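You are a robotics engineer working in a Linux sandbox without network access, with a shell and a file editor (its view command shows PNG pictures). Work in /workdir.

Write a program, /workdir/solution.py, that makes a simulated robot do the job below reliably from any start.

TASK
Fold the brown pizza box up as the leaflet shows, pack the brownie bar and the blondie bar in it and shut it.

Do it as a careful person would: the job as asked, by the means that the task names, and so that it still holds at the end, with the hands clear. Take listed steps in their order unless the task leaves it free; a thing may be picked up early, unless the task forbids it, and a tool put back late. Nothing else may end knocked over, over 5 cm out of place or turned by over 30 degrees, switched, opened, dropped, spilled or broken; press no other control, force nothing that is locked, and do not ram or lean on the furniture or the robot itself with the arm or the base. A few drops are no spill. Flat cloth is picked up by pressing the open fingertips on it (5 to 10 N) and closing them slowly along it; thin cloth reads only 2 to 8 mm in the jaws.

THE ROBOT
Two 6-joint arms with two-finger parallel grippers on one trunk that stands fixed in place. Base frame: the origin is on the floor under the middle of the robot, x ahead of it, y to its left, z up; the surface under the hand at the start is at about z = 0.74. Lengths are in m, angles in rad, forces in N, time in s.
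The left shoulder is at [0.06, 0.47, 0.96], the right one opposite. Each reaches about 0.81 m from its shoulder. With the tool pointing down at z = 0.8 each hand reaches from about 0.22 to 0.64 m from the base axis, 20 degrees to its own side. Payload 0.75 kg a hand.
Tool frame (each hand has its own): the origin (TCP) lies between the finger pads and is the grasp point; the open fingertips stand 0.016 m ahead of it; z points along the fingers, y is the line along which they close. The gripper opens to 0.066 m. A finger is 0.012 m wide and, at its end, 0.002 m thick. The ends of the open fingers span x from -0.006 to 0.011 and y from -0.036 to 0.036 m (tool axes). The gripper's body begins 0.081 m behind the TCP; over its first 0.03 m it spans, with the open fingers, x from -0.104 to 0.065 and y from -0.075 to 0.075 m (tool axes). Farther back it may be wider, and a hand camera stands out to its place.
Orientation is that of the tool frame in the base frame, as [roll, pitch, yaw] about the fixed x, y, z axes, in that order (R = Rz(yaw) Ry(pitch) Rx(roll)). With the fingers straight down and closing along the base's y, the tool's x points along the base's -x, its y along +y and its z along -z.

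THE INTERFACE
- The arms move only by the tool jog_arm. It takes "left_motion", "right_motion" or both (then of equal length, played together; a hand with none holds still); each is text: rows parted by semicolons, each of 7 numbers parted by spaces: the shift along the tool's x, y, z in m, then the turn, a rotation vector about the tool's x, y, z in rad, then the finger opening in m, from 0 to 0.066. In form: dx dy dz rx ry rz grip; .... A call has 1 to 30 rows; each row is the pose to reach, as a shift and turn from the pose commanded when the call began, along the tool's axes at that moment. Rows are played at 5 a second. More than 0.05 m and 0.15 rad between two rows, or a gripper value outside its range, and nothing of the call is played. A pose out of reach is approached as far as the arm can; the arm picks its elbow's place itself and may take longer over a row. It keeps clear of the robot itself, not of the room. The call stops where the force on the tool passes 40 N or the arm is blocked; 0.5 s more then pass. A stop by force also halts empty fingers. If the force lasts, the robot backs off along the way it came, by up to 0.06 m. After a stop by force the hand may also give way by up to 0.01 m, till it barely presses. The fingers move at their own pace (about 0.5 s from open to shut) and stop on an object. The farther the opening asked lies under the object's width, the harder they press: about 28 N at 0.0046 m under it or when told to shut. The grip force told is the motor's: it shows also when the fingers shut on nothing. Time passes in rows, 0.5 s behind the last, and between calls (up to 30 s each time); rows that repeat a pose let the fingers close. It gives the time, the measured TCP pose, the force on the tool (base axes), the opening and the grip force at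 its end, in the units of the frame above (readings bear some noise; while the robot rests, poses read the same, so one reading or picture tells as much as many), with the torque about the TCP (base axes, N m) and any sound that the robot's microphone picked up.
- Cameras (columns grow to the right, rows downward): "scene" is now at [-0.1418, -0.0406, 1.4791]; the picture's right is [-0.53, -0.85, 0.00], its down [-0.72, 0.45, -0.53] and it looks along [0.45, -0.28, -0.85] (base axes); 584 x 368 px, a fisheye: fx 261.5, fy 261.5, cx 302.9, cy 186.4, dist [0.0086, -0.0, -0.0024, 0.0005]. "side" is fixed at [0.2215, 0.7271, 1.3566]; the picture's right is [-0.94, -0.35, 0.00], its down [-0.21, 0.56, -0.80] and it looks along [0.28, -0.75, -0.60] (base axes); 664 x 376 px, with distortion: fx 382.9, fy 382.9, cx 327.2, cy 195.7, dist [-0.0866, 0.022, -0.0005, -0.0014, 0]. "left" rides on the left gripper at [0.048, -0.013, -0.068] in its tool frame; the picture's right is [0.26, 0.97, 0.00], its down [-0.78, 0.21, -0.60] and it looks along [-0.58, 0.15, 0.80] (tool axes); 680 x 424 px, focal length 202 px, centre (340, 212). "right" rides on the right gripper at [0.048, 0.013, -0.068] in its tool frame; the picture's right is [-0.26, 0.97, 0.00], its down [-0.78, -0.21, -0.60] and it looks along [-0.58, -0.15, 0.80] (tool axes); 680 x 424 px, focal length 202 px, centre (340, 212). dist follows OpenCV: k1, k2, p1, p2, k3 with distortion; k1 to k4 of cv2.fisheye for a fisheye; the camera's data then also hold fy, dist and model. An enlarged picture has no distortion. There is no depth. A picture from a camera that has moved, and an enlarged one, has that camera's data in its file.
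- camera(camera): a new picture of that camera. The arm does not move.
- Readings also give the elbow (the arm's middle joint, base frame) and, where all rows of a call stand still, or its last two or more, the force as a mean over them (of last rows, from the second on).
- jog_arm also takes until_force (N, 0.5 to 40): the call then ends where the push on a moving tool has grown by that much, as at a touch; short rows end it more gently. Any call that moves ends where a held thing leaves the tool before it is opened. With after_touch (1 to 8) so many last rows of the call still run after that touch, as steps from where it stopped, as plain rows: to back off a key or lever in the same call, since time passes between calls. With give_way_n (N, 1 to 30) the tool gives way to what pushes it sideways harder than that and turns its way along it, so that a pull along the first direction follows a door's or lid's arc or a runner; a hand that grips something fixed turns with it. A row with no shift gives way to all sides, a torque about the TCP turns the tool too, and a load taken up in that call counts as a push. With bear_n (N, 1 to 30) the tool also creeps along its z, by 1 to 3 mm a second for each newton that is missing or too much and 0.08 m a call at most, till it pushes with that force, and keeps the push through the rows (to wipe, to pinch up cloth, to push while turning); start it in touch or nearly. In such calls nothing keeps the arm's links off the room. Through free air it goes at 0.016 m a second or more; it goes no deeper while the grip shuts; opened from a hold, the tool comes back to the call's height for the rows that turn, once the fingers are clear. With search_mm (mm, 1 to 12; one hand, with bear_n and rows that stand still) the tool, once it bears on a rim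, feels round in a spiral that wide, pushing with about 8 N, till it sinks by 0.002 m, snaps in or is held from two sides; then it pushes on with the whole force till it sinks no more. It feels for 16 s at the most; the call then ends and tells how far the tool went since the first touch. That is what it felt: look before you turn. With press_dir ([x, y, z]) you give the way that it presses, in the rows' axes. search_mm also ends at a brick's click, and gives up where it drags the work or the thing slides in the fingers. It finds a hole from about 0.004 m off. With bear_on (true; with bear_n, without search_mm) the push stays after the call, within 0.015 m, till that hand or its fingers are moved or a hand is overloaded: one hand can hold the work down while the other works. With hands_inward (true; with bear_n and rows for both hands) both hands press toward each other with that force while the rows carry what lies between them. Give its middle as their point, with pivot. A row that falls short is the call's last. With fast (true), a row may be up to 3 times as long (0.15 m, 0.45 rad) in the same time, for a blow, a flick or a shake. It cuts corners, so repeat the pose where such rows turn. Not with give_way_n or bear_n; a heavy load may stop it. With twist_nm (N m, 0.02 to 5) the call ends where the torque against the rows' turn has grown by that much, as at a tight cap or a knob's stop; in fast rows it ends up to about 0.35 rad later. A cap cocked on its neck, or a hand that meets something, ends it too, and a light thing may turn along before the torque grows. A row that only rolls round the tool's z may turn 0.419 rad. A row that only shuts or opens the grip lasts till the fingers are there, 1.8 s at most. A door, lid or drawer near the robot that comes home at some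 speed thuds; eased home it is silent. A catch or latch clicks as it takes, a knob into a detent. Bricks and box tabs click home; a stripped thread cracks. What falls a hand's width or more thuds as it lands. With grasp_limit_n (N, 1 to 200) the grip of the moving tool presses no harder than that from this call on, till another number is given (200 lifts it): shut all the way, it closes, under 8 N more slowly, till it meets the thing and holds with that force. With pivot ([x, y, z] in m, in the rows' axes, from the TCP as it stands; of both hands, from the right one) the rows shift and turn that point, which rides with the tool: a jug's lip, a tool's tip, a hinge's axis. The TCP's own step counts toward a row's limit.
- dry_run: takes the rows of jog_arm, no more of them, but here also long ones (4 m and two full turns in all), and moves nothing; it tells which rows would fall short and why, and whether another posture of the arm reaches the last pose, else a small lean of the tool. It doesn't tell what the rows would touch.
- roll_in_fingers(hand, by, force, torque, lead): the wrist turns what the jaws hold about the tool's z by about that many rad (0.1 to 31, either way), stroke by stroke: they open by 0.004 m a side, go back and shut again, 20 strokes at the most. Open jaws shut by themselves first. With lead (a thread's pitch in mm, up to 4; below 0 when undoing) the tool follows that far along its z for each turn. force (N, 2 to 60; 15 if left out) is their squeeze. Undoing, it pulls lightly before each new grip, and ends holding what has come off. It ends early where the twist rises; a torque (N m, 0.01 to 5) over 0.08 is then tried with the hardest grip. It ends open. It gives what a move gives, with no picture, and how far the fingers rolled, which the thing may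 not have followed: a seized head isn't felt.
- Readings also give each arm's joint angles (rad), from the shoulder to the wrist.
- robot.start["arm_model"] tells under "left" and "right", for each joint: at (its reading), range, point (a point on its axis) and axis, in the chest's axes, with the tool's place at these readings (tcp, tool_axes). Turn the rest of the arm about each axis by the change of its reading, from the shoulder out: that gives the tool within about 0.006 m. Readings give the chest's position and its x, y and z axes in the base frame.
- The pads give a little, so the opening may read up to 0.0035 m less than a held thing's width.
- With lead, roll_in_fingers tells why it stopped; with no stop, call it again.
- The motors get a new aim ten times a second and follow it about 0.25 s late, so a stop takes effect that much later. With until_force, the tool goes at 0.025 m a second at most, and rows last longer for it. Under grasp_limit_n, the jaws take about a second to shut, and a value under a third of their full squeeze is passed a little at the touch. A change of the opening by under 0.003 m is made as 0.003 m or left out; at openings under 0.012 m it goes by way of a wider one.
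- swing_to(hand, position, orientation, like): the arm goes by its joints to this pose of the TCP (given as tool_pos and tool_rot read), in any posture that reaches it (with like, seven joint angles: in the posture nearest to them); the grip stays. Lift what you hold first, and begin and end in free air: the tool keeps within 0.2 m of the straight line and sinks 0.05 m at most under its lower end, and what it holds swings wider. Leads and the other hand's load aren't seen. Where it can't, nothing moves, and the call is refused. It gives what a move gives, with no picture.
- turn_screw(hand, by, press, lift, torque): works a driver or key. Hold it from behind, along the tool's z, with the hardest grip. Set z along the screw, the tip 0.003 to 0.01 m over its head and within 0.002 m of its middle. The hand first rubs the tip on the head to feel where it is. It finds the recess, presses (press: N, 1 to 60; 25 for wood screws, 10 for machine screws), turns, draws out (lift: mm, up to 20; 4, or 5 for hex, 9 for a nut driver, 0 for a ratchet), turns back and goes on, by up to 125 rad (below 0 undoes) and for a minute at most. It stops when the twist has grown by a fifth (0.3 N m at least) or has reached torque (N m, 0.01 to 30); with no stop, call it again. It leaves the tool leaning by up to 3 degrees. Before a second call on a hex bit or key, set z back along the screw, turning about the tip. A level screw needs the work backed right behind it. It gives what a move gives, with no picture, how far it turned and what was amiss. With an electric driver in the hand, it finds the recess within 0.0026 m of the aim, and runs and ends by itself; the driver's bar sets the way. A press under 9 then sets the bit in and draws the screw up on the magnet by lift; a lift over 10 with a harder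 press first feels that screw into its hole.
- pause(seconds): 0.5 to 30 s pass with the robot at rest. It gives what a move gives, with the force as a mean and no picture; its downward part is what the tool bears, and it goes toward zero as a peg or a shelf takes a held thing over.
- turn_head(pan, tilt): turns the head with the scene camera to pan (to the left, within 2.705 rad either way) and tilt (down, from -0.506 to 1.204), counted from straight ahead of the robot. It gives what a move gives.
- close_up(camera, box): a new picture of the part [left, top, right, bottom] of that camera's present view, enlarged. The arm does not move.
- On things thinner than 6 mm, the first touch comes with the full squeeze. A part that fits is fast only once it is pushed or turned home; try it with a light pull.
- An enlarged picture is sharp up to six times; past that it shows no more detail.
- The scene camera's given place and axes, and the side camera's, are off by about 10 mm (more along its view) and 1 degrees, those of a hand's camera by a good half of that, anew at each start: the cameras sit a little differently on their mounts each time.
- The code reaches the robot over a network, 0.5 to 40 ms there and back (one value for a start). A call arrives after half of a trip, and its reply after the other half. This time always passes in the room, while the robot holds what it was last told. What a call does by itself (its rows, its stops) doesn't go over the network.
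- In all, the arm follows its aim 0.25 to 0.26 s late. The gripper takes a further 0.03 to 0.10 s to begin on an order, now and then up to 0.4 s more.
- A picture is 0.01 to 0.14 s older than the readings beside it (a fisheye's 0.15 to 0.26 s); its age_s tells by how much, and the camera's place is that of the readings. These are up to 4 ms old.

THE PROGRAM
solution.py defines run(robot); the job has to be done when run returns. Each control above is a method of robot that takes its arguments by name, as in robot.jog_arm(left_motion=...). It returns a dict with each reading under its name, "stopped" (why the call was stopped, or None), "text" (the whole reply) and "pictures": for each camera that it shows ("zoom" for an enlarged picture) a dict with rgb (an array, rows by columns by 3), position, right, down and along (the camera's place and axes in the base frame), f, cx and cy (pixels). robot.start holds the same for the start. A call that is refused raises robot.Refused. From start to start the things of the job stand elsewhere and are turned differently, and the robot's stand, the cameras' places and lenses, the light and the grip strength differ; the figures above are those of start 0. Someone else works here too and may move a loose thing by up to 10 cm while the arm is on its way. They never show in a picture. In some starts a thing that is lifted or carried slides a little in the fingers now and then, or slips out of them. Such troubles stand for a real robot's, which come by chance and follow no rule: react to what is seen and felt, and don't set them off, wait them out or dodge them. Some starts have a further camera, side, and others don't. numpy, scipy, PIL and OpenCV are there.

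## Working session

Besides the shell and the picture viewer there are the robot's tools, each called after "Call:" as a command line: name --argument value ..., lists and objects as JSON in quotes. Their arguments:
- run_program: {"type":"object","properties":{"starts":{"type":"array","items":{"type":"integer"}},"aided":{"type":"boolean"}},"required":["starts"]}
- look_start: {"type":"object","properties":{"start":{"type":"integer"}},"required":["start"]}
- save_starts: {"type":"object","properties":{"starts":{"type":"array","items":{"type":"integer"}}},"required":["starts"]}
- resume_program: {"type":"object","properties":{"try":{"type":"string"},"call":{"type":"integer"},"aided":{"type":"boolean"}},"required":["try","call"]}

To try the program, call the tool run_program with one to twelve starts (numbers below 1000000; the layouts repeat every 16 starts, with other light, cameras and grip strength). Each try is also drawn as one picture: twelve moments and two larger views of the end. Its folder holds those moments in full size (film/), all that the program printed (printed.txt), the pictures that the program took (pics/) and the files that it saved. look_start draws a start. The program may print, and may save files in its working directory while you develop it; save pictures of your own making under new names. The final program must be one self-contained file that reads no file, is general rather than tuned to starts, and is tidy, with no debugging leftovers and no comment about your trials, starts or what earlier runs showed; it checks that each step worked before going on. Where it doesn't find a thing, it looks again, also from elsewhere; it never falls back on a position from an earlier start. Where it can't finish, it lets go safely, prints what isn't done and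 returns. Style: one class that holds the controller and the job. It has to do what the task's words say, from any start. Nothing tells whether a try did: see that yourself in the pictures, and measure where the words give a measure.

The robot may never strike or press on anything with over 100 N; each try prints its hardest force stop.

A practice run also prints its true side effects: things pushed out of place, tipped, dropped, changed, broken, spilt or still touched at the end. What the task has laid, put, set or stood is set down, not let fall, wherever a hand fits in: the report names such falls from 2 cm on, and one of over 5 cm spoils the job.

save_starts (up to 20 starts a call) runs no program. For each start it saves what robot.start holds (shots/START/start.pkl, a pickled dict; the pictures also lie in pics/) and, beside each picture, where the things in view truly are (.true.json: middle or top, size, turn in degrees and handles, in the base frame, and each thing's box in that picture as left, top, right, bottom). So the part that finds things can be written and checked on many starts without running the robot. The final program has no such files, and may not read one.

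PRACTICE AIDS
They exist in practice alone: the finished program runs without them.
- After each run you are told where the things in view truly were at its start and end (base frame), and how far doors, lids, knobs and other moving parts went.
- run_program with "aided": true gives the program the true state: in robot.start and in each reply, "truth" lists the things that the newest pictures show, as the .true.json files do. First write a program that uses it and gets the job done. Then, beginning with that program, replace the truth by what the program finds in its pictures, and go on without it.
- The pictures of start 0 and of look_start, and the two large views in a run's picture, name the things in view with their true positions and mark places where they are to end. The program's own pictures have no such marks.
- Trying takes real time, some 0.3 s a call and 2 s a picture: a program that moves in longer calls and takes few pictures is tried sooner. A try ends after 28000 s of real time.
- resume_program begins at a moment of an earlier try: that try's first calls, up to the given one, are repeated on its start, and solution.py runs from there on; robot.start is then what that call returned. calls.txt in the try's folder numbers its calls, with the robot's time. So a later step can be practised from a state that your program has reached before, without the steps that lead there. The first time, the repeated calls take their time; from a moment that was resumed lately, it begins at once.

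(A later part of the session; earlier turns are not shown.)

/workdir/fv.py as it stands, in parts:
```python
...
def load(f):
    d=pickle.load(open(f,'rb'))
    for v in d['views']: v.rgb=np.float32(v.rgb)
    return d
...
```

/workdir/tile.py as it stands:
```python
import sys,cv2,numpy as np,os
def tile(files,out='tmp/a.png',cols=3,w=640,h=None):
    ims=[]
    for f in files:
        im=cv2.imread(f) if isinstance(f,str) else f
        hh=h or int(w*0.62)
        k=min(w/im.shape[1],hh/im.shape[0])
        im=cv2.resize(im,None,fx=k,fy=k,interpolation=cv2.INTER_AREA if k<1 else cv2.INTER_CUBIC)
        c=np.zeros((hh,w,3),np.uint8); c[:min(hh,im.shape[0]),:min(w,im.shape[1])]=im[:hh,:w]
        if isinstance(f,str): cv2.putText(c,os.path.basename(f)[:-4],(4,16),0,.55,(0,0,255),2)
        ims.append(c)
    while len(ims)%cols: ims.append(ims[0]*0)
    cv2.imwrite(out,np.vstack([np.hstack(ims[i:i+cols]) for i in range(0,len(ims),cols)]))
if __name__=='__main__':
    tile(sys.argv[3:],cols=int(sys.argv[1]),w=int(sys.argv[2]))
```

View /workdir/runs/087_start163/film.png

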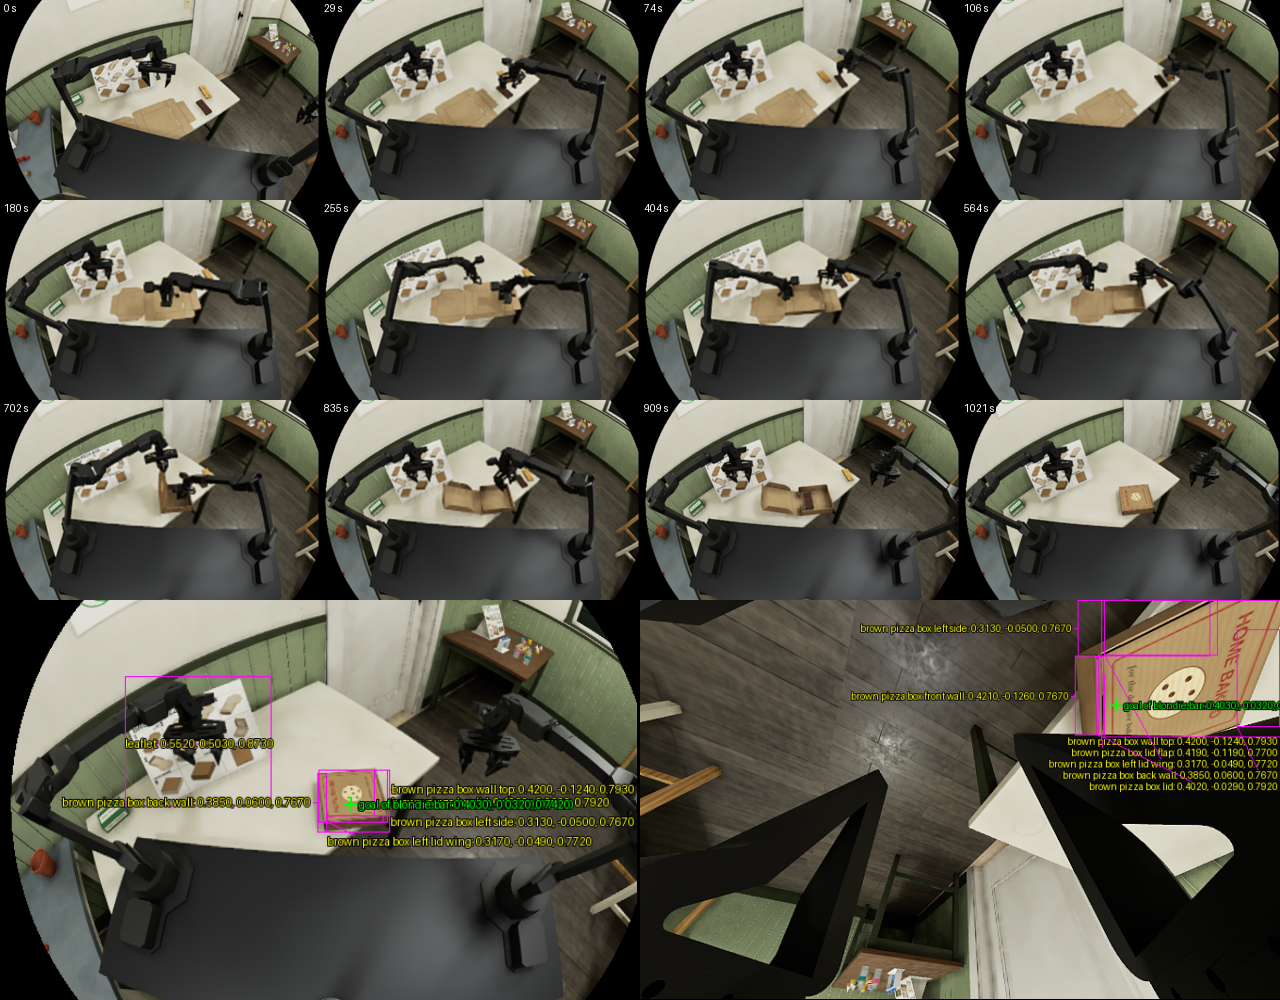

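```bash
cd /workdir && cat > t32.py <<'EOF'
"""list the hand pictures of a run with the camera's height/place: the pick sequence (80 -> 36 -> put) shows repeats"""
import sys,glob,json,re
for g in sys.argv[1:]:
  for d in sorted(glob.glob(f'runs/{g}_*')):
    o=[]
    fs=sorted(glob.glob(d+'/pics/*.json'))
    names=[re.sub(r'.*/(\d+)_(\w+)\.json',r'\2',f) for f in fs]
    for i,f in enumerate(fs):
        if names[i] in('left','right') and i>4 and (i+1==len(fs) or names[i+1]!='zoom'):
            p=json.load(open(f)).get('position'); o.append(f"{f.split('/')[-1][:3]}{names[i][0]}({p[0]*100:.0f},{p[1]*100:.0f},{p[2]*100-74:.0f})")
    print(d[5:],' '.join(x for x in o if int(x.split(',')[-1][:-1])<19))
EOF
python3 t32.py 087 | cut -c1-900
```

```text
087_start160 015l(29,18,17) 017l(30,8,15) 031r(26,-13,16) 033r(35,-7,15) 355r(23,-29,16) 357r(24,-29,11) 370r(34,1,16) 378r(47,-27,16) 381r(48,-28,11)
087_start161 015l(26,17,17) 017l(29,6,15) 031r(24,-12,16) 033r(35,-7,15) 360r(26,-30,15) 363r(27,-30,11) 377r(34,1,15) 385r(46,-37,15) 387r(46,-37,11)
087_start162 015l(30,19,17) 017l(30,9,15) 031r(25,-13,16) 033r(35,-7,15) 358r(25,-32,15) 361r(25,-32,11) 375r(34,1,15) 383r(39,-31,15) 386r(39,-32,11)
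087_start163 015l(27,17,17) 017l(29,7,15) 031r(29,-16,16) 033r(37,-8,15) 046r(43,-12,16) 050r(43,-12,11) 064r(52,-23,16) 074r(54,-12,14) 077r(55,-12,9) 126l(28,18,17) 128l(30,8,15) 141r(25,-12,17) 143r(35,-6,16) 464r(52,-23,16) 466r(52,-23,12) 480r(34,1,16) 484r(36,1,16) 487r(36,1,12) 502r(33,1,16) 510r(59,-28,16) 513r(59,-29,11)
087_start164 015l(29,19,17) 017l(30,8,15) 031r(26,-14,16) 033r(35,-7,15) 358r(23,-32,16) 360r(24,-32,11) 373r(35,1,16) 381r(43,-29,15) 384r(43,-29,11)
087_start165 015l(29,18,17) 017l(30,8,15) 031r(25,-13,17) 033r(35,-7,15) 370r(34,-30,16) 373r(34,-30,11) 388r(34,1,16) 397r(39,-32,16) 400r(39,-33,11) 407r(33,-35,16) 409r(33,-35,11)
087_start166 015l(30,19,17) 017l(30,9,15) 031r(28,-15,16) 033r(36,-8,15) 367r(25,-32,15) 370r(25,-32,11) 383r(34,2,15) 391r(41,-34,15) 394r(41,-35,11)
087_start167 015l(27,18,16) 017l(29,7,15) 031r(27,-14,16) 033r(36,-7,15) 386r(23,-32,16) 388r(24,-32,11) 402r(34,1,16) 410r(45,-29,15) 413r(45,-29,11)
087_start168 015l(27,17,17) 017l(29,7,15) 031r(24,-12,16) 033r(34,-7,15) 368r(29,-31,16) 371r(29,-31,11) 385r(36,1,16) 393r(51,-35,16) 396r(52,-32,11) 399r(53,-30,16) 402r(52,-30,11)
087_start169 015l(26,17,17) 017l(29,7,15) 031r(29,-16,16) 033r(37,-8,15) 046r(45,-13,16) 050r(45,-13,11) 064r(53,-22,16) 104l(27,17,17) 107l(29,6,15) 119r(26,-13,16) 122r(36,-7,16) 416r(53,-22,16) 419r(53,-22,11) 433r(35,-5,16) 441l(56,17,14) 444l(56,17,10)
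087_start170 015l(31,20,17) 017l(30,9,15) 031r(27,-15,16) 033r(36,-7,15) 358r(25,-30,16) 361r(25,-30,11) 374r(34,2,16) 382r(47,-26,16) 385r(47,-27,12)
087_start171 015l(27,18,17) 017l(29,7,15) 031r(26,-14,16) 033r(35,-7,15) 370r(30,-33,16) 372r(30,-33,11) 385r(34,1,16) 393r(49,-34,16) 396r(49,-35,11) 403r(41,-37,16) 406r(41,-38,11)
```

```bash
cd /workdir && python3 tile.py 3 420 runs/087_start163/pics/{466,480,484}_right.png runs/087_start165/pics/{397,400,407}_right.png runs/087_start171/pics/{393,396,403}_right.png; sed -n '/camera/=' runs/087_start163/calls.txt | tail -14 | tr '\n' ' '; sed -n 395,432p runs/087_start163/calls.txt | tr '\n' ';'
```

```text
414 426 428 432 435 447 449 454 457 460 472 474 495 498 395 828.6 s jog_arm;396 828.6 s camera;397 832.2 s jog_arm;398 835.3 s jog_arm;399 835.3 s camera;400 838.2 s jog_arm;401 838.3 s close_up;402 839.4 s jog_arm;403 840.4 s turn_head;404 841.5 s pause;405 841.5 s camera;406 842.5 s jog_arm;407 843.5 s turn_head;408 844.6 s pause;409 844.6 s camera;410 848.2 s jog_arm;411 848.9 s jog_arm;412 849.0 s camera;413 850.5 s jog_arm;414 850.5 s camera;415 852.2 s jog_arm;416 853.0 s jog_arm;417 853.7 s jog_arm;418 856.7 s jog_arm;419 858.5 s jog_arm;420 862.4 s jog_arm;421 864.1 s jog_arm;422 866.1 s jog_arm;423 869.0 s jog_arm;424 869.7 s jog_arm;425 871.6 s jog_arm;426 871.6 s camera;427 871.6 s close_up;428 871.8 s camera;429 876.5 s jog_arm;430 880.6 s jog_arm;431 881.4 s jog_arm;432 881.4 s camera;
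```

View /workdir/tmp/a.png

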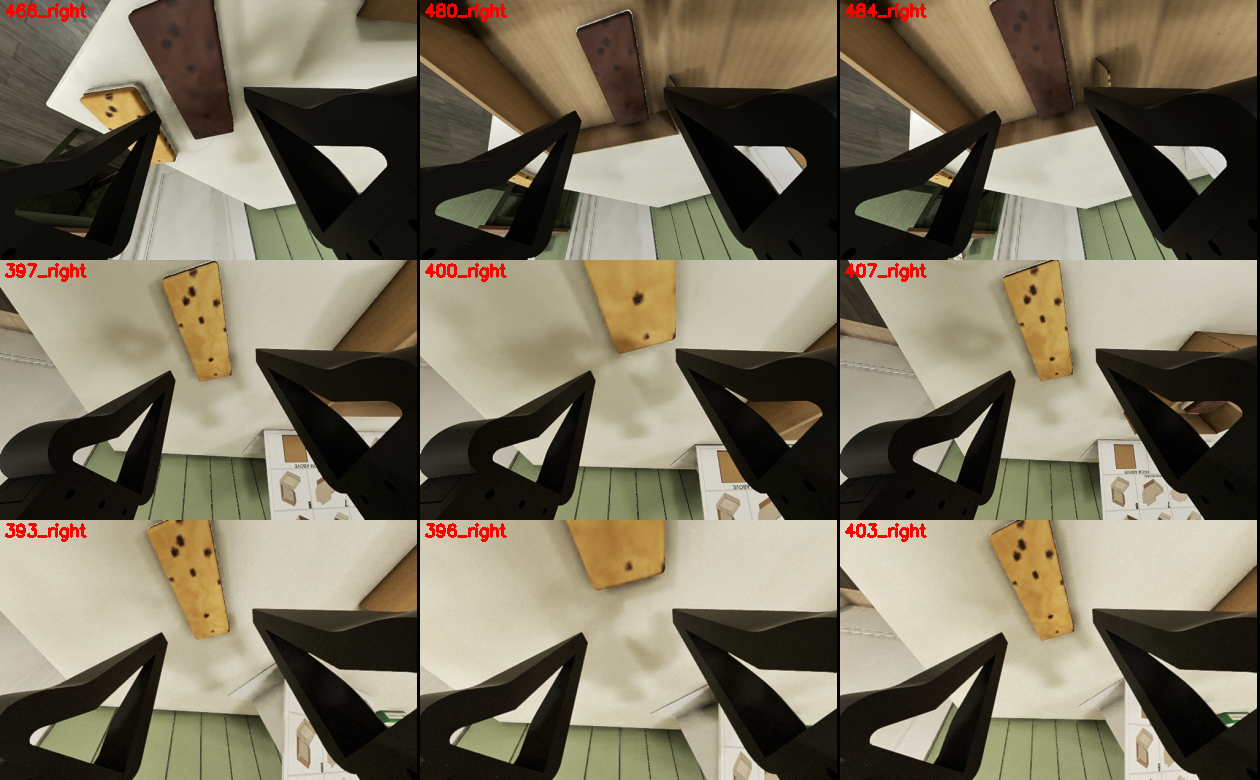

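Call:
run_program --starts '[172,173,174,175,176,177,178,179,180,181,185,190]'

```text
start 172: the program ran to its end; ended at 858 s after 404 calls; force stops 0; side effects: none; picture: runs/088_start172/film.png
truly, at the start (base frame, m): brown pizza box middle [0.38, 0.007, 0.741], turned 20.0 degrees; brownie bar middle [0.341, -0.297, 0.75], turned 18.0 degrees; brown pizza box inside top [0.379, 0.008, 0.742], turned 20.0 degrees; blondie bar middle [0.564, -0.325, 0.75], turned -41.0 degrees; brown pizza box back wall middle [0.339, 0.12, 0.741], turned to -0.0 degrees (shut 90.0, open 0.0); brown pizza box left side middle [0.269, -0.033, 0.741], turned to 0.0 degrees (shut 90.0, open 0.0); brown pizza box left back ear middle [0.229, 0.08, 0.741], turned to 0.0 degrees (shut 90.0, open 0.0); brown pizza box right side middle [0.49, 0.046, 0.741], turned to 0.0 degrees (shut 90.0, open 0.0); brown pizza box right back ear middle [0.449, 0.159, 0.741], turned to 0.0 degrees (shut 90.0, open 0.0); brown pizza box front wall middle [0.42, -0.107, 0.741], turned to -0.0 degrees (shut 90.0, open 0.0); brown pizza box lid middle [0.3, 0.23, 0.741], turned to 0.0 degrees (shut 90.0, open 0.0); brown pizza box wall top middle [0.43, -0.134, 0.741], turned to -0.0 degrees (shut 90.0, open 0.0); brown pizza box left front ear middle [0.311, -0.147, 0.741], turned to -0.0 degrees (shut 90.0, open 0.0); brown pizza box right front ear middle [0.53, -0.068, 0.741], turned to -0.0 degrees (shut 90.0, open 0.0); brown pizza box left lid wing middle [0.196, 0.198, 0.741], turned to 0.0 degrees (shut 90.0, open 0.0); brown pizza box inner wall middle [0.439, -0.16, 0.741], turned to -0.0 degrees (shut 90.0, open 0.0)
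truly, at the end (base frame, m): brown pizza box middle [0.411, -0.039, 0.741], turned 9.0 degrees; brownie bar middle [0.41, 0.006, 0.752], turned 8.0 degrees; brown pizza box inside top [0.411, -0.038, 0.742], turned 9.0 degrees; blondie bar middle [0.413, -0.07, 0.752], turned 9.0 degrees; brown pizza box wall top middle [0.425, -0.13, 0.793], turned to 87.4 degrees (shut 90.0, open 0.0); brown pizza box left front ear middle [0.364, -0.14, 0.767], turned to 89.6 degrees (shut 90.0, open 0.0); brown pizza box front wall middle [0.426, -0.133, 0.767], turned to 89.5 degrees (shut 90.0, open 0.0); brown pizza box inner wall middle [0.425, -0.128, 0.768], turned to 91.8 degrees (shut 90.0, open 0.0); brown pizza box lid flap middle [0.424, -0.124, 0.768], turned to 87.3 degrees (shut 90.0, open 0.0); brown pizza box right front ear middle [0.487, -0.121, 0.767], turned to 89.6 degrees (shut 90.0, open 0.0); brown pizza box left lid wing middle [0.325, -0.05, 0.771], turned to 91.3 degrees (shut 90.0, open 0.0); brown pizza box left side middle [0.321, -0.053, 0.767], turned to 89.3 degrees (shut 90.0, open 0.0); brown pizza box back wall middle [0.397, 0.055, 0.767], turned to 88.2 degrees (shut 90.0, open 0.0); brown pizza box lid middle [0.411, -0.034, 0.792], turned to 92.7 degrees (shut 90.0, open 0.0); brown pizza box left back ear middle [0.335, 0.043, 0.767], turned to 89.5 degrees (shut 90.0, open 0.0); brown pizza box right lid wing middle [0.497, -0.024, 0.771], turned to 91.3 degrees (shut 90.0, open 0.0)
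truly, parts that move: brown pizza box back wall turns from 90 (shut) to 0 (open) degrees: -0 at the start, -0.5 to 90.5 on the way, 88.2 at the end; brown pizza box left side turns from 90 (shut) to 0 (open) degrees: 0 at the start, 0 to 144.6 on the way, 89.3 at the end; brown pizza box left back ear turns from 90 (shut) to 0 (open) degrees: 0 at the start, -13 to 148.9 on the way, 89.5 at the end; brown pizza box right side turns from 90 (shut) to 0 (open) degrees: 0 at the start, 0 to 143.7 on the way, 89.5 at the end; brown pizza box right back ear turns from 90 (shut) to 0 (open) degrees: 0 at the start, -12.1 to 151.5 on the way, 89.5 at the end; brown pizza box front wall turns from 90 (shut) to 0 (open) degrees: -0 at the start, -0.2 to 90.5 on the way, 89.5 at the end; brown pizza box lid turns from 90 (shut) to 0 (open) degrees: 0 at the start, -7.4 to 92.7 on the way, 92.7 at the end; brown pizza box wall top turns from 90 (shut) to 0 (open) degrees: -0 at the start, -0 to 90.5 on the way, 87.4 at the end

start 173: the program ran to its end; ended at 829 s after 386 calls; force stops 0; side effects: none; picture: runs/088_start173/film.png
truly, at the start (base frame, m): brown pizza box middle [0.4, 0.031, 0.741], turned -12.0 degrees; brownie bar middle [0.351, -0.344, 0.75], turned -17.0 degrees; brown pizza box inside top [0.401, 0.032, 0.742], turned -12.0 degrees; blondie bar middle [0.551, -0.327, 0.75], turned -21.0 degrees; brown pizza box left side middle [0.286, 0.056, 0.741], turned to 0.0 degrees (shut 90.0, open 0.0); brown pizza box left front ear middle [0.261, -0.063, 0.741], turned to -0.0 degrees (shut 90.0, open 0.0); brown pizza box left back ear middle [0.312, 0.173, 0.741], turned to 0.0 degrees (shut 90.0, open 0.0); brown pizza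 box front wall middle [0.375, -0.087, 0.741], turned to -0.0 degrees (shut 90.0, open 0.0); brown pizza box back wall middle [0.426, 0.149, 0.741], turned to -0.0 degrees (shut 90.0, open 0.0); brown pizza box wall top middle [0.369, -0.115, 0.741], turned to -0.0 degrees (shut 90.0, open 0.0); brown pizza box inner wall middle [0.363, -0.142, 0.741], turned to -0.0 degrees (shut 90.0, open 0.0); brown pizza box right side middle [0.515, 0.006, 0.741], turned to 0.0 degrees (shut 90.0, open 0.0); brown pizza box left lid wing middle [0.346, 0.29, 0.741], turned to 0.0 degrees (shut 90.0, open 0.0); brown pizza box right front ear middle [0.489, -0.112, 0.741], turned to -0.0 degrees (shut 90.0, open 0.0); brown pizza box right back ear middle [0.54, 0.123, 0.741], turned to 0.0 degrees (shut 90.0, open 0.0); brown pizza box lid middle [0.451, 0.263, 0.741], turned to 0.0 degrees (shut 90.0, open 0.0)
truly, at the end (base frame, m): brown pizza box middle [0.414, -0.044, 0.741], turned 9.0 degrees; brownie bar middle [0.411, -0.001, 0.752], turned 10.0 degrees; brown pizza box inside top [0.414, -0.043, 0.742], turned 9.0 degrees; blondie bar middle [0.421, -0.074, 0.752], turned 9.0 degrees; brown pizza box left front ear middle [0.368, -0.145, 0.767], turned to 89.6 degrees (shut 90.0, open 0.0); brown pizza box wall top middle [0.429, -0.135, 0.793], turned to 87.0 degrees (shut 90.0, open 0.0); brown pizza box front wall middle [0.43, -0.137, 0.767], turned to 89.5 degrees (shut 90.0, open 0.0); brown pizza box inner wall middle [0.429, -0.132, 0.768], turned to 92.2 degrees (shut 90.0, open 0.0); brown pizza box lid flap middle [0.428, -0.129, 0.769], turned to 87.6 degrees (shut 90.0, open 0.0); brown pizza box right front ear middle [0.49, -0.125, 0.767], turned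 to 89.6 degrees (shut 90.0, open 0.0); brown pizza box left lid wing middle [0.328, -0.057, 0.771], turned to 91.5 degrees (shut 90.0, open 0.0); brown pizza box left side middle [0.324, -0.059, 0.767], turned to 89.3 degrees (shut 90.0, open 0.0); brown pizza box lid middle [0.413, -0.039, 0.792], turned to 92.4 degrees (shut 90.0, open 0.0); brown pizza box back wall middle [0.399, 0.05, 0.767], turned to 88.4 degrees (shut 90.0, open 0.0); brown pizza box left back ear middle [0.336, 0.037, 0.767], turned to 89.5 degrees (shut 90.0, open 0.0); brown pizza box right back ear middle [0.462, 0.058, 0.767], turned to 89.5 degrees (shut 90.0, open 0.0)
truly, parts that move: brown pizza box left side turns from 90 (shut) to 0 (open) degrees: 0 at the start, 0 to 144.6 on the way, 89.3 at the end; brown pizza box left front ear turns from 90 (shut) to 0 (open) degrees: -0 at the start, -13.8 to 134.5 on the way, 89.6 at the end; brown pizza box left back ear turns from 90 (shut) to 0 (open) degrees: 0 at the start, -13.8 to 148.7 on the way, 89.5 at the end; brown pizza box front wall turns from 90 (shut) to 0 (open) degrees: -0 at the start, -0.1 to 93 on the way, 89.5 at the end; brown pizza box back wall turns from 90 (shut) to 0 (open) degrees: -0 at the start, -0.2 to 90.5 on the way, 88.4 at the end; brown pizza box wall top turns from 90 (shut) to 0 (open) degrees: -0 at the start, -0 to 90.4 on the way, 87 at the end; brown pizza box inner wall turns from 90 (shut) to 0 (open) degrees: -0 at the start, -0 to 132.2 on the way, 92.2 at the end; brown pizza box right side turns from 90 (shut) to 0 (open) degrees: 0 at the start, 0 to 144.2 on the way, 89.3 at the end

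start 174: the program ran to its end; ended at 933 s after 453 calls; force stops 0; side effects: none; picture: runs/088_start174/film.png
truly, at the start (base frame, m): brown pizza box middle [0.31, 0.174, 0.741], turned 39.0 degrees; brownie bar middle [0.471, -0.06, 0.75], turned 56.0 degrees; brown pizza box inside top [0.31, 0.175, 0.742], turned 39.0 degrees; blondie bar middle [0.6, 0.16, 0.75], turned 66.0 degrees; leaflet middle [0.569, 0.463, 0.873], turned -43.0 degrees; brown pizza box left front ear middle [0.297, 0.006, 0.741], turned to -0.0 degrees (shut 90.0, open 0.0); brown pizza box inner wall middle [0.423, 0.037, 0.741], turned to -0.0 degrees (shut 90.0, open 0.0); brown pizza box wall top middle [0.405, 0.058, 0.741], turned to -0.0 degrees (shut 90.0, open 0.0); brown pizza box front wall middle [0.387, 0.08, 0.741], turned to -0.0 degrees (shut 90.0, open 0.0); brown pizza box right side middle [0.401, 0.248, 0.741], turned to 0.0 degrees (shut 90.0, open 0.0); brown pizza box right back ear middle [0.325, 0.341, 0.741], turned to 0.0 degrees (shut 90.0, open 0.0); brown pizza box left side middle [0.22, 0.1, 0.741], turned to 0.0 degrees (shut 90.0, open 0.0); brown pizza box right front ear middle [0.478, 0.154, 0.741], turned to -0.0 degrees (shut 90.0, open 0.0); brown pizza box right lid wing middle [0.241, 0.429, 0.741], turned to 0.0 degrees (shut 90.0, open 0.0); brown pizza box back wall middle [0.234, 0.267, 0.741], turned to -0.0 degrees (shut 90.0, open 0.0); brown pizza box lid middle [0.16, 0.358, 0.741], turned to 0.0 degrees (shut 90.0, open 0.0)
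truly, at the end (base frame, m): brown pizza box middle [0.405, -0.042, 0.741], turned 10.0 degrees; brownie bar middle [0.418, -0.072, 0.752], turned 10.0 degrees; brown pizza box inside top [0.405, -0.041, 0.742], turned 10.0 degrees; blondie bar middle [0.403, -0.006, 0.752], turned -170.0 degrees; brown pizza box left front ear middle [0.361, -0.144, 0.767], turned to 89.6 degrees (shut 90.0, open 0.0); brown pizza box wall top middle [0.422, -0.133, 0.793], turned to 86.2 degrees (shut 90.0, open 0.0); brown pizza box front wall middle [0.422, -0.135, 0.767], turned to 89.5 degrees (shut 90.0, open 0.0); brown pizza box lid flap middle [0.421, -0.128, 0.77], turned to 90.0 degrees (shut 90.0, open 0.0); leaflet middle [0.569, 0.463, 0.873], turned -43.0 degrees; brown pizza box inner wall middle [0.421, -0.13, 0.768], turned to 93.0 degrees (shut 90.0, open 0.0); brown pizza box right front ear middle [0.483, -0.122, 0.767], turned to 89.6 degrees (shut 90.0, open 0.0); brown pizza box left lid wing middle [0.32, -0.058, 0.772], turned to 92.1 degrees (shut 90.0, open 0.0); brown pizza box left side middle [0.315, -0.058, 0.767], turned to 89.2 degrees (shut 90.0, open 0.0); brown pizza box back wall middle [0.388, 0.051, 0.767], turned to 90.0 degrees (shut 90.0, open 0.0); brown pizza box lid middle [0.404, -0.038, 0.793], turned to 90.2 degrees (shut 90.0, open 0.0); brown pizza box left back ear middle [0.326, 0.038, 0.767], turned to 89.6 degrees (shut 90.0, open 0.0)
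truly, parts that move: brown pizza box left front ear turns from 90 (shut) to 0 (open) degrees: -0 at the start, -5.6 to 134.3 on the way, 89.6 at the end; brown pizza box inner wall turns from 90 (shut) to 0 (open) degrees: -0 at the start, -0 to 131.4 on the way, 93 at the end; brown pizza box wall top turns from 90 (shut) to 0 (open) degrees: -0 at the start, -1.1 to 88.6 on the way, 86.2 at the end; brown pizza box front wall turns from 90 (shut) to 0 (open) degrees: -0 at the start, -0.1 to 90.5 on the way, 89.5 at the end; brown pizza box right side turns from 90 (shut) to 0 (open) degrees: 0 at the start, 0 to 140.8 on the way, 89.3 at the end; brown pizza box right back ear turns from 90 (shut) to 0 (open) degrees: 0 at the start, -6.1 to 151.8 on the way, 89.6 at the end; brown pizza box left side turns from 90 (shut) to 0 (open) degrees: 0 at the start, 0 to 142.2 on the way, 89.2 at the end; brown pizza box right front ear turns from 90 (shut) to 0 (open) degrees: -0 at the start, -6.2 to 136.6 on the way, 89.6 at the end

start 175: the program ran to its end; ended at 845 s after 404 calls; force stops 0; side effects: none; picture: runs/088_start175/film.png
truly, at the start (base frame, m): brown pizza box middle [0.461, 0.014, 0.741], turned 12.0 degrees; brownie bar middle [0.366, -0.29, 0.75], turned 5.0 degrees; brown pizza box inside top [0.46, 0.015, 0.742], turned 12.0 degrees; blondie bar middle [0.652, -0.264, 0.75], turned 9.0 degrees; brown pizza box left back ear middle [0.321, 0.106, 0.741], turned to 0.0 degrees (shut 90.0, open 0.0); brown pizza box inner wall middle [0.498, -0.159, 0.741], turned to -0.0 degrees (shut 90.0, open 0.0); brown pizza box left side middle [0.346, -0.011, 0.741], turned to 0.0 degrees (shut 90.0, open 0.0);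 brown pizza box back wall middle [0.435, 0.132, 0.741], turned to -0.0 degrees (shut 90.0, open 0.0); brown pizza box wall top middle [0.492, -0.132, 0.741], turned to -0.0 degrees (shut 90.0, open 0.0); brown pizza box left front ear middle [0.372, -0.13, 0.741], turned to -0.0 degrees (shut 90.0, open 0.0); brown pizza box left lid wing middle [0.303, 0.227, 0.741], turned to 0.0 degrees (shut 90.0, open 0.0); brown pizza box front wall middle [0.486, -0.104, 0.741], turned to -0.0 degrees (shut 90.0, open 0.0); brown pizza box lid middle [0.41, 0.246, 0.741], turned to 0.0 degrees (shut 90.0, open 0.0); brown pizza box right back ear middle [0.549, 0.156, 0.741], turned to 0.0 degrees (shut 90.0, open 0.0); brown pizza box right side middle [0.575, 0.039, 0.741], turned to 0.0 degrees (shut 90.0, open 0.0); brown pizza box right front ear middle [0.6, -0.08, 0.741], turned to -0.0 degrees (shut 90.0, open 0.0)
truly, at the end (base frame, m): brown pizza box middle [0.414, -0.038, 0.741], turned 10.0 degrees; brownie bar middle [0.413, 0.001, 0.752], turned 10.0 degrees; brown pizza box inside top [0.414, -0.037, 0.742], turned 10.0 degrees; blondie bar middle [0.42, -0.07, 0.752], turned 10.0 degrees; brown pizza box left front ear middle [0.369, -0.14, 0.767], turned to 89.6 degrees (shut 90.0, open 0.0); brown pizza box wall top middle [0.43, -0.129, 0.793], turned to 86.8 degrees (shut 90.0, open 0.0); brown pizza box front wall middle [0.431, -0.131, 0.767], turned to 89.5 degrees (shut 90.0, open 0.0); brown pizza box inner wall middle [0.43, -0.126, 0.768], turned to 92.4 degrees (shut 90.0, open 0.0); brown pizza box lid flap middle [0.429, -0.124, 0.767], turned to 89.0 degrees (shut 90.0, open 0.0); brown pizza box right front ear middle [0.491, -0.119, 0.767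], turned to 89.6 degrees (shut 90.0, open 0.0); brown pizza box left lid wing middle [0.329, -0.053, 0.77], turned to 90.8 degrees (shut 90.0, open 0.0); brown pizza box left side middle [0.324, -0.053, 0.767], turned to 89.3 degrees (shut 90.0, open 0.0); brown pizza box back wall middle [0.398, 0.055, 0.767], turned to 90.1 degrees (shut 90.0, open 0.0); brown pizza box left back ear middle [0.336, 0.042, 0.767], turned to 89.6 degrees (shut 90.0, open 0.0); brown pizza box lid middle [0.414, -0.035, 0.791], turned to 91.3 degrees (shut 90.0, open 0.0); brown pizza box right back ear middle [0.461, 0.064, 0.767], turned to 89.6 degrees (shut 90.0, open 0.0)
truly, parts that move: brown pizza box left back ear turns from 90 (shut) to 0 (open) degrees: 0 at the start, -9.7 to 147.8 on the way, 89.6 at the end; brown pizza box inner wall turns from 90 (shut) to 0 (open) degrees: -0 at the start, -0 to 131.8 on the way, 92.4 at the end; brown pizza box left side turns from 90 (shut) to 0 (open) degrees: 0 at the start, 0 to 142.5 on the way, 89.3 at the end; brown pizza box back wall turns from 90 (shut) to 0 (open) degrees: -0 at the start, -0.7 to 90.5 on the way, 90.1 at the end; brown pizza box wall top turns from 90 (shut) to 0 (open) degrees: -0 at the start, -0 to 92.8 on the way, 86.8 at the end; brown pizza box left front ear turns from 90 (shut) to 0 (open) degrees: -0 at the start, -9.8 to 134.9 on the way, 89.6 at the end; brown pizza box left lid wing turns from 90 (shut) to 0 (open) degrees: 0 at the start, 0 to 152.2 on the way, 90.8 at the end; brown pizza box front wall turns from 90 (shut) to 0 (open) degrees: -0 at the start, -0.1 to 90.5 on the way, 89.5 at the end

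start 176: the program ran to its end; ended at 875 s after 412 calls; force stops 0; side effects: none; picture: runs/088_start176/film.png
truly, at the start (base frame, m): brown pizza box middle [0.379, -0.023, 0.741], turned 23.0 degrees; brownie bar middle [0.297, -0.291, 0.75], turned 17.0 degrees; brown pizza box inside top [0.379, -0.022, 0.742], turned 23.0 degrees; blondie bar middle [0.534, -0.29, 0.75], turned 3.0 degrees; brown pizza box left side middle [0.272, -0.069, 0.741], turned to 0.0 degrees (shut 90.0, open 0.0); brown pizza box left back ear middle [0.225, 0.041, 0.741], turned to 0.0 degrees (shut 90.0, open 0.0); brown pizza box back wall middle [0.331, 0.088, 0.741], turned to -0.0 degrees (shut 90.0, open 0.0); brown pizza box left front ear middle [0.32, -0.181, 0.741], turned to -0.0 degrees (shut 90.0, open 0.0); brown pizza box left lid wing middle [0.184, 0.156, 0.741], turned to 0.0 degrees (shut 90.0, open 0.0); brown pizza box front wall middle [0.427, -0.134, 0.741], turned to -0.0 degrees (shut 90.0, open 0.0); brown pizza box lid middle [0.285, 0.195, 0.741], turned to 0.0 degrees (shut 90.0, open 0.0); brown pizza box right side middle [0.487, 0.023, 0.741], turned to 0.0 degrees (shut 90.0, open 0.0); brown pizza box right back ear middle [0.439, 0.133, 0.741], turned to 0.0 degrees (shut 90.0, open 0.0); brown pizza box inner wall middle [0.449, -0.186, 0.741], turned to -0.0 degrees (shut 90.0, open 0.0); brown pizza box wall top middle [0.438, -0.16, 0.741], turned to -0.0 degrees (shut 90.0, open 0.0); brown pizza box right front ear middle [0.534, -0.088, 0.741], turned to -0.0 degrees (shut 90.0, open 0.0)
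truly, at the end (base frame, m): brown pizza box middle [0.403, -0.041, 0.741], turned 11.0 degrees; brownie bar middle [0.402, 0.0, 0.752], turned 11.0 degrees; brown pizza box inside top [0.403, -0.04, 0.742], turned 11.0 degrees; blondie bar middle [0.41, -0.07, 0.752], turned 11.0 degrees; brown pizza box left front ear middle [0.359, -0.143, 0.767], turned to 89.6 degrees (shut 90.0, open 0.0); brown pizza box wall top middle [0.42, -0.132, 0.793], turned to 86.7 degrees (shut 90.0, open 0.0); brown pizza box front wall middle [0.421, -0.134, 0.767], turned to 89.5 degrees (shut 90.0, open 0.0); brown pizza box inner wall middle [0.42, -0.129, 0.768], turned to 92.5 degrees (shut 90.0, open 0.0); brown pizza box lid flap middle [0.419, -0.127, 0.768], turned to 89.2 degrees (shut 90.0, open 0.0); brown pizza box right front ear middle [0.481, -0.12, 0.767], turned to 89.6 degrees (shut 90.0, open 0.0); brown pizza box left lid wing middle [0.317, -0.057, 0.77], turned to 91.0 degrees (shut 90.0, open 0.0); brown pizza box left side middle [0.313, -0.058, 0.767], turned to 89.2 degrees (shut 90.0, open 0.0); brown pizza box lid middle [0.402, -0.037, 0.791], turned to 91.0 degrees (shut 90.0, open 0.0); brown pizza box back wall middle [0.385, 0.052, 0.767], turned to 90.0 degrees (shut 90.0, open 0.0); brown pizza box left back ear middle [0.323, 0.038, 0.767], turned to 89.6 degrees (shut 90.0, open 0.0); brown pizza box right back ear middle [0.448, 0.062, 0.767], turned to 89.6 degrees (shut 90.0, open 0.0)
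truly, parts that move: brown pizza box left side turns from 90 (shut) to 0 (open) degrees: 0 at the start, 0 to 141.9 on the way, 89.2 at the end; brown pizza box left back ear turns from 90 (shut) to 0 (open) degrees: 0 at the start, -8.5 to 148.9 on the way, 89.6 at the end; brown pizza box back wall turns from 90 (shut) to 0 (open) degrees: -0 at the start, -0.5 to 90.5 on the way, 90 at the end; brown pizza box left front ear turns from 90 (shut) to 0 (open) degrees: -0 at the start, -8.6 to 134.8 on the way, 89.6 at the end; brown pizza box left lid wing turns from 90 (shut) to 0 (open) degrees: 0 at the start, 0 to 152.5 on the way, 91 at the end; brown pizza box front wall turns from 90 (shut) to 0 (open) degrees: -0 at the start, -0.2 to 90.5 on the way, 89.5 at the end; brown pizza box lid turns from 90 (shut) to 0 (open) degrees: 0 at the start, -3.2 to 91 on the way, 91 at the end; brown pizza box right side turns from 90 (shut) to 0 (open) degrees: 0 at the start, 0 to 145.2 on the way, 89.6 at the end

start 177: the program ran to its end; ended at 839 s after 388 calls; force stops 0; side effects: none; picture: runs/088_start177/film.png
truly, at the start (base frame, m): brown pizza box middle [0.434, 0.038, 0.741], turned 12.0 degrees; brownie bar middle [0.328, -0.312, 0.75], turned 1.0 degrees; brown pizza box inside top [0.434, 0.039, 0.742], turned 12.0 degrees; blondie bar middle [0.521, -0.363, 0.75], turned 18.0 degrees; brown pizza box left side middle [0.319, 0.014, 0.741], turned to 0.0 degrees (shut 90.0, open 0.0); brown pizza box left back ear middle [0.295, 0.131, 0.741], turned to 0.0 degrees (shut 90.0, open 0.0); brown pizza box left front ear middle [0.345, -0.105, 0.741], turned to -0.0 degrees (shut 90.0, open 0.0); brown pizza box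 back wall middle [0.409, 0.156, 0.741], turned to -0.0 degrees (shut 90.0, open 0.0); brown pizza box front wall middle [0.459, -0.08, 0.741], turned to -0.0 degrees (shut 90.0, open 0.0); brown pizza box wall top middle [0.465, -0.108, 0.741], turned to -0.0 degrees (shut 90.0, open 0.0); brown pizza box left lid wing middle [0.278, 0.252, 0.741], turned to 0.0 degrees (shut 90.0, open 0.0); brown pizza box inner wall middle [0.471, -0.135, 0.741], turned to -0.0 degrees (shut 90.0, open 0.0); brown pizza box right side middle [0.548, 0.063, 0.741], turned to 0.0 degrees (shut 90.0, open 0.0); brown pizza box lid middle [0.384, 0.271, 0.741], turned to 0.0 degrees (shut 90.0, open 0.0); brown pizza box right back ear middle [0.523, 0.18, 0.741], turned to 0.0 degrees (shut 90.0, open 0.0); brown pizza box right front ear middle [0.573, -0.056, 0.741], turned to -0.0 degrees (shut 90.0, open 0.0)
truly, at the end (base frame, m): brown pizza box middle [0.42, -0.045, 0.741], turned 9.0 degrees; brownie bar middle [0.421, -0.002, 0.752], turned 9.0 degrees; brown pizza box inside top [0.419, -0.044, 0.742], turned 9.0 degrees; blondie bar middle [0.423, -0.071, 0.752], turned 9.0 degrees; brown pizza box wall top middle [0.434, -0.136, 0.793], turned to 86.7 degrees (shut 90.0, open 0.0); brown pizza box left front ear middle [0.373, -0.146, 0.767], turned to 89.6 degrees (shut 90.0, open 0.0); brown pizza box front wall middle [0.435, -0.139, 0.767], turned to 89.5 degrees (shut 90.0, open 0.0); brown pizza box inner wall middle [0.434, -0.134, 0.768], turned to 92.5 degrees (shut 90.0, open 0.0); brown pizza box lid flap middle [0.433, -0.131, 0.766], turned to 87.7 degrees (shut 90.0, open 0.0); brown pizza box right front ear middle [0.495, -0.126, 0.767], turned to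 89.6 degrees (shut 90.0, open 0.0); brown pizza box left lid wing middle [0.334, -0.058, 0.769], turned to 91.3 degrees (shut 90.0, open 0.0); brown pizza box left side middle [0.33, -0.06, 0.767], turned to 89.3 degrees (shut 90.0, open 0.0); brown pizza box lid middle [0.419, -0.041, 0.79], turned to 92.5 degrees (shut 90.0, open 0.0); brown pizza box back wall middle [0.405, 0.049, 0.767], turned to 89.2 degrees (shut 90.0, open 0.0); brown pizza box left back ear middle [0.342, 0.036, 0.767], turned to 89.6 degrees (shut 90.0, open 0.0); brown pizza box right lid wing middle [0.505, -0.03, 0.769], turned to 91.7 degrees (shut 90.0, open 0.0)
truly, parts that move: brown pizza box left side turns from 90 (shut) to 0 (open) degrees: 0 at the start, 0 to 143 on the way, 89.3 at the end; brown pizza box left back ear turns from 90 (shut) to 0 (open) degrees: 0 at the start, -10.9 to 147.3 on the way, 89.6 at the end; brown pizza box left front ear turns from 90 (shut) to 0 (open) degrees: -0 at the start, -10.9 to 134.5 on the way, 89.6 at the end; brown pizza box back wall turns from 90 (shut) to 0 (open) degrees: -0 at the start, -0.1 to 90.5 on the way, 89.2 at the end; brown pizza box front wall turns from 90 (shut) to 0 (open) degrees: -0 at the start, -0.2 to 98.6 on the way, 89.5 at the end; brown pizza box wall top turns from 90 (shut) to 0 (open) degrees: -0 at the start, -0 to 88.8 on the way, 86.7 at the end; brown pizza box left lid wing turns from 90 (shut) to 0 (open) degrees: 0 at the start, 0 to 152.9 on the way, 91.3 at the end; brown pizza box inner wall turns from 90 (shut) to 0 (open) degrees: -0 at the start, -0 to 125.9 on the way, 92.5 at the end

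start 178: the program ran to its end; ended at 826 s after 387 calls; force stops 0; side effects: none; picture: runs/088_start178/film.png
truly, at the start (base frame, m): brown pizza box middle [0.359, -0.051, 0.741], turned 2.0 degrees; brownie bar middle [0.309, -0.322, 0.75], turned 11.0 degrees; brown pizza box inside top [0.359, -0.05, 0.742], turned 2.0 degrees; blondie bar middle [0.451, -0.327, 0.75], turned 1.0 degrees; brown pizza box left side middle [0.242, -0.055, 0.741], turned to 0.0 degrees (shut 90.0, open 0.0); brown pizza box left back ear middle [0.237, 0.064, 0.741], turned to 0.0 degrees (shut 90.0, open 0.0); brown pizza box back wall middle [0.354, 0.07, 0.741], turned to -0.0 degrees (shut 90.0, open 0.0); brown pizza box left front ear middle [0.247, -0.177, 0.741], turned to -0.0 degrees (shut 90.0, open 0.0); brown pizza box front wall middle [0.364, -0.171, 0.741], turned to -0.0 degrees (shut 90.0, open 0.0); brown pizza box left lid wing middle [0.241, 0.186, 0.741], turned to 0.0 degrees (shut 90.0, open 0.0); brown pizza box right side middle [0.476, -0.046, 0.741], turned to 0.0 degrees (shut 90.0, open 0.0); brown pizza box lid middle [0.349, 0.187, 0.741], turned to 0.0 degrees (shut 90.0, open 0.0); brown pizza box right back ear middle [0.471, 0.074, 0.741], turned to 0.0 degrees (shut 90.0, open 0.0); brown pizza box wall top middle [0.365, -0.2, 0.741], turned to -0.0 degrees (shut 90.0, open 0.0); brown pizza box inner wall middle [0.366, -0.228, 0.741], turned to -0.0 degrees (shut 90.0, open 0.0); brown pizza box right front ear middle [0.48, -0.168, 0.741], turned to -0.0 degrees (shut 90.0, open 0.0)
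truly, at the end (base frame, m): brown pizza box middle [0.404, -0.037, 0.741], turned 10.0 degrees; brownie bar middle [0.4, 0.004, 0.752], turned 10.0 degrees; brown pizza box inside top [0.404, -0.036, 0.742], turned 10.0 degrees; blondie bar middle [0.411, -0.065, 0.752], turned 11.0 degrees; brown pizza box wall top middle [0.42, -0.128, 0.793], turned to 87.1 degrees (shut 90.0, open 0.0); brown pizza box left front ear middle [0.359, -0.139, 0.767], turned to 89.6 degrees (shut 90.0, open 0.0); brown pizza box front wall middle [0.421, -0.131, 0.767], turned to 89.5 degrees (shut 90.0, open 0.0); brown pizza box inner wall middle [0.42, -0.126, 0.768], turned to 92.1 degrees (shut 90.0, open 0.0); brown pizza box lid flap middle [0.419, -0.123, 0.765], turned to 88.7 degrees (shut 90.0, open 0.0); brown pizza box right front ear middle [0.481, -0.117, 0.767], turned to 89.6 degrees (shut 90.0, open 0.0); brown pizza box left lid wing middle [0.318, -0.052, 0.769], turned to 91.7 degrees (shut 90.0, open 0.0); brown pizza box left side middle [0.314, -0.053, 0.767], turned to 89.4 degrees (shut 90.0, open 0.0); brown pizza box back wall middle [0.387, 0.056, 0.767], turned to 90.3 degrees (shut 90.0, open 0.0); brown pizza box lid middle [0.403, -0.034, 0.79], turned to 91.6 degrees (shut 90.0, open 0.0); brown pizza box left back ear middle [0.325, 0.042, 0.767], turned to 89.8 degrees (shut 90.0, open 0.0); brown pizza box right back ear middle [0.45, 0.065, 0.767], turned to 89.8 degrees (shut 90.0, open 0.0)
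truly, parts that move: brown pizza box left side turns from 90 (shut) to 0 (open) degrees: 0 at the start, 0 to 144.3 on the way, 89.4 at the end; brown pizza box left back ear turns from 90 (shut) to 0 (open) degrees: 0 at the start, -8.2 to 149.2 on the way, 89.8 at the end; brown pizza box back wall turns from 90 (shut) to 0 (open) degrees: -0 at the start, -0.9 to 90.5 on the way, 90.3 at the end; brown pizza box left front ear turns from 90 (shut) to 0 (open) degrees: -0 at the start, -7.8 to 134.6 on the way, 89.6 at the end; brown pizza box front wall turns from 90 (shut) to 0 (open) degrees: -0 at the start, -0.2 to 94.9 on the way, 89.5 at the end; brown pizza box left lid wing turns from 90 (shut) to 0 (open) degrees: 0 at the start, 0 to 153.6 on the way, 91.7 at the end; brown pizza box right side turns from 90 (shut) to 0 (open) degrees: 0 at the start, 0 to 144.5 on the way, 89.3 at the end; brown pizza box lid turns from 90 (shut) to 0 (open) degrees: 0 at the start, -9 to 91.6 on the way, 91.6 at the end

start 179: the program ran to its end; ended at 1031 s after 499 calls; force stops 0; side effects: none; picture: runs/088_start179/film.png
truly, at the start (base frame, m): brown pizza box middle [0.314, 0.155, 0.741], turned 40.0 degrees; brownie bar middle [0.482, -0.091, 0.75], turned 43.0 degrees; brown pizza box inside top [0.313, 0.156, 0.742], turned 40.0 degrees; blondie bar middle [0.623, -0.091, 0.75], turned 31.0 degrees; brown pizza box right side middle [0.404, 0.23, 0.741], turned to 0.0 degrees (shut 90.0, open 0.0); brown pizza box front wall middle [0.392, 0.063, 0.741], turned to -0.0 degrees (shut 90.0, open 0.0); brown pizza box left side middle [0.224, 0.08, 0.741], turned to 0.0 degrees (shut 90.0, open 0.0); brown pizza box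 back wall middle [0.236, 0.248, 0.741], turned to -0.0 degrees (shut 90.0, open 0.0); brown pizza box wall top middle [0.41, 0.041, 0.741], turned to -0.0 degrees (shut 90.0, open 0.0); brown pizza box right front ear middle [0.481, 0.137, 0.741], turned to -0.0 degrees (shut 90.0, open 0.0); brown pizza box left front ear middle [0.303, -0.013, 0.741], turned to -0.0 degrees (shut 90.0, open 0.0); brown pizza box right back ear middle [0.326, 0.322, 0.741], turned to 0.0 degrees (shut 90.0, open 0.0); brown pizza box left back ear middle [0.147, 0.172, 0.741], turned to 0.0 degrees (shut 90.0, open 0.0); brown pizza box inner wall middle [0.428, 0.02, 0.741], turned to -0.0 degrees (shut 90.0, open 0.0); brown pizza box lid middle [0.161, 0.337, 0.741], turned to 0.0 degrees (shut 90.0, open 0.0); brown pizza box right lid wing middle [0.242, 0.41, 0.741], turned to 0.0 degrees (shut 90.0, open 0.0)
truly, at the end (base frame, m): brown pizza box middle [0.411, -0.035, 0.741], turned 10.0 degrees; brownie bar middle [0.405, 0.009, 0.752], turned 9.0 degrees; brown pizza box inside top [0.411, -0.034, 0.742], turned 10.0 degrees; blondie bar middle [0.431, -0.062, 0.752], turned 10.0 degrees; brown pizza box left front ear middle [0.366, -0.137, 0.767], turned to 89.6 degrees (shut 90.0, open 0.0); brown pizza box wall top middle [0.427, -0.126, 0.793], turned to 88.6 degrees (shut 90.0, open 0.0); brown pizza box front wall middle [0.428, -0.128, 0.767], turned to 89.5 degrees (shut 90.0, open 0.0); brown pizza box lid flap middle [0.426, -0.12, 0.772], turned to 87.9 degrees (shut 90.0, open 0.0); brown pizza box inner wall middle [0.427, -0.123, 0.768], turned to 90.6 degrees (shut 90.0, open 0.0); leaflet middle [0.552, 0.503, 0.873], turned -55.0 degrees; brown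 pizza box right front ear middle [0.488, -0.115, 0.767], turned to 89.6 degrees (shut 90.0, open 0.0); brown pizza box left lid wing middle [0.325, -0.048, 0.773], turned to 91.6 degrees (shut 90.0, open 0.0); brown pizza box left side middle [0.321, -0.051, 0.767], turned to 89.2 degrees (shut 90.0, open 0.0); brown pizza box lid middle [0.41, -0.029, 0.794], turned to 91.9 degrees (shut 90.0, open 0.0); brown pizza box back wall middle [0.395, 0.059, 0.767], turned to 87.7 degrees (shut 90.0, open 0.0); brown pizza box left back ear middle [0.332, 0.045, 0.767], turned to 89.5 degrees (shut 90.0, open 0.0)
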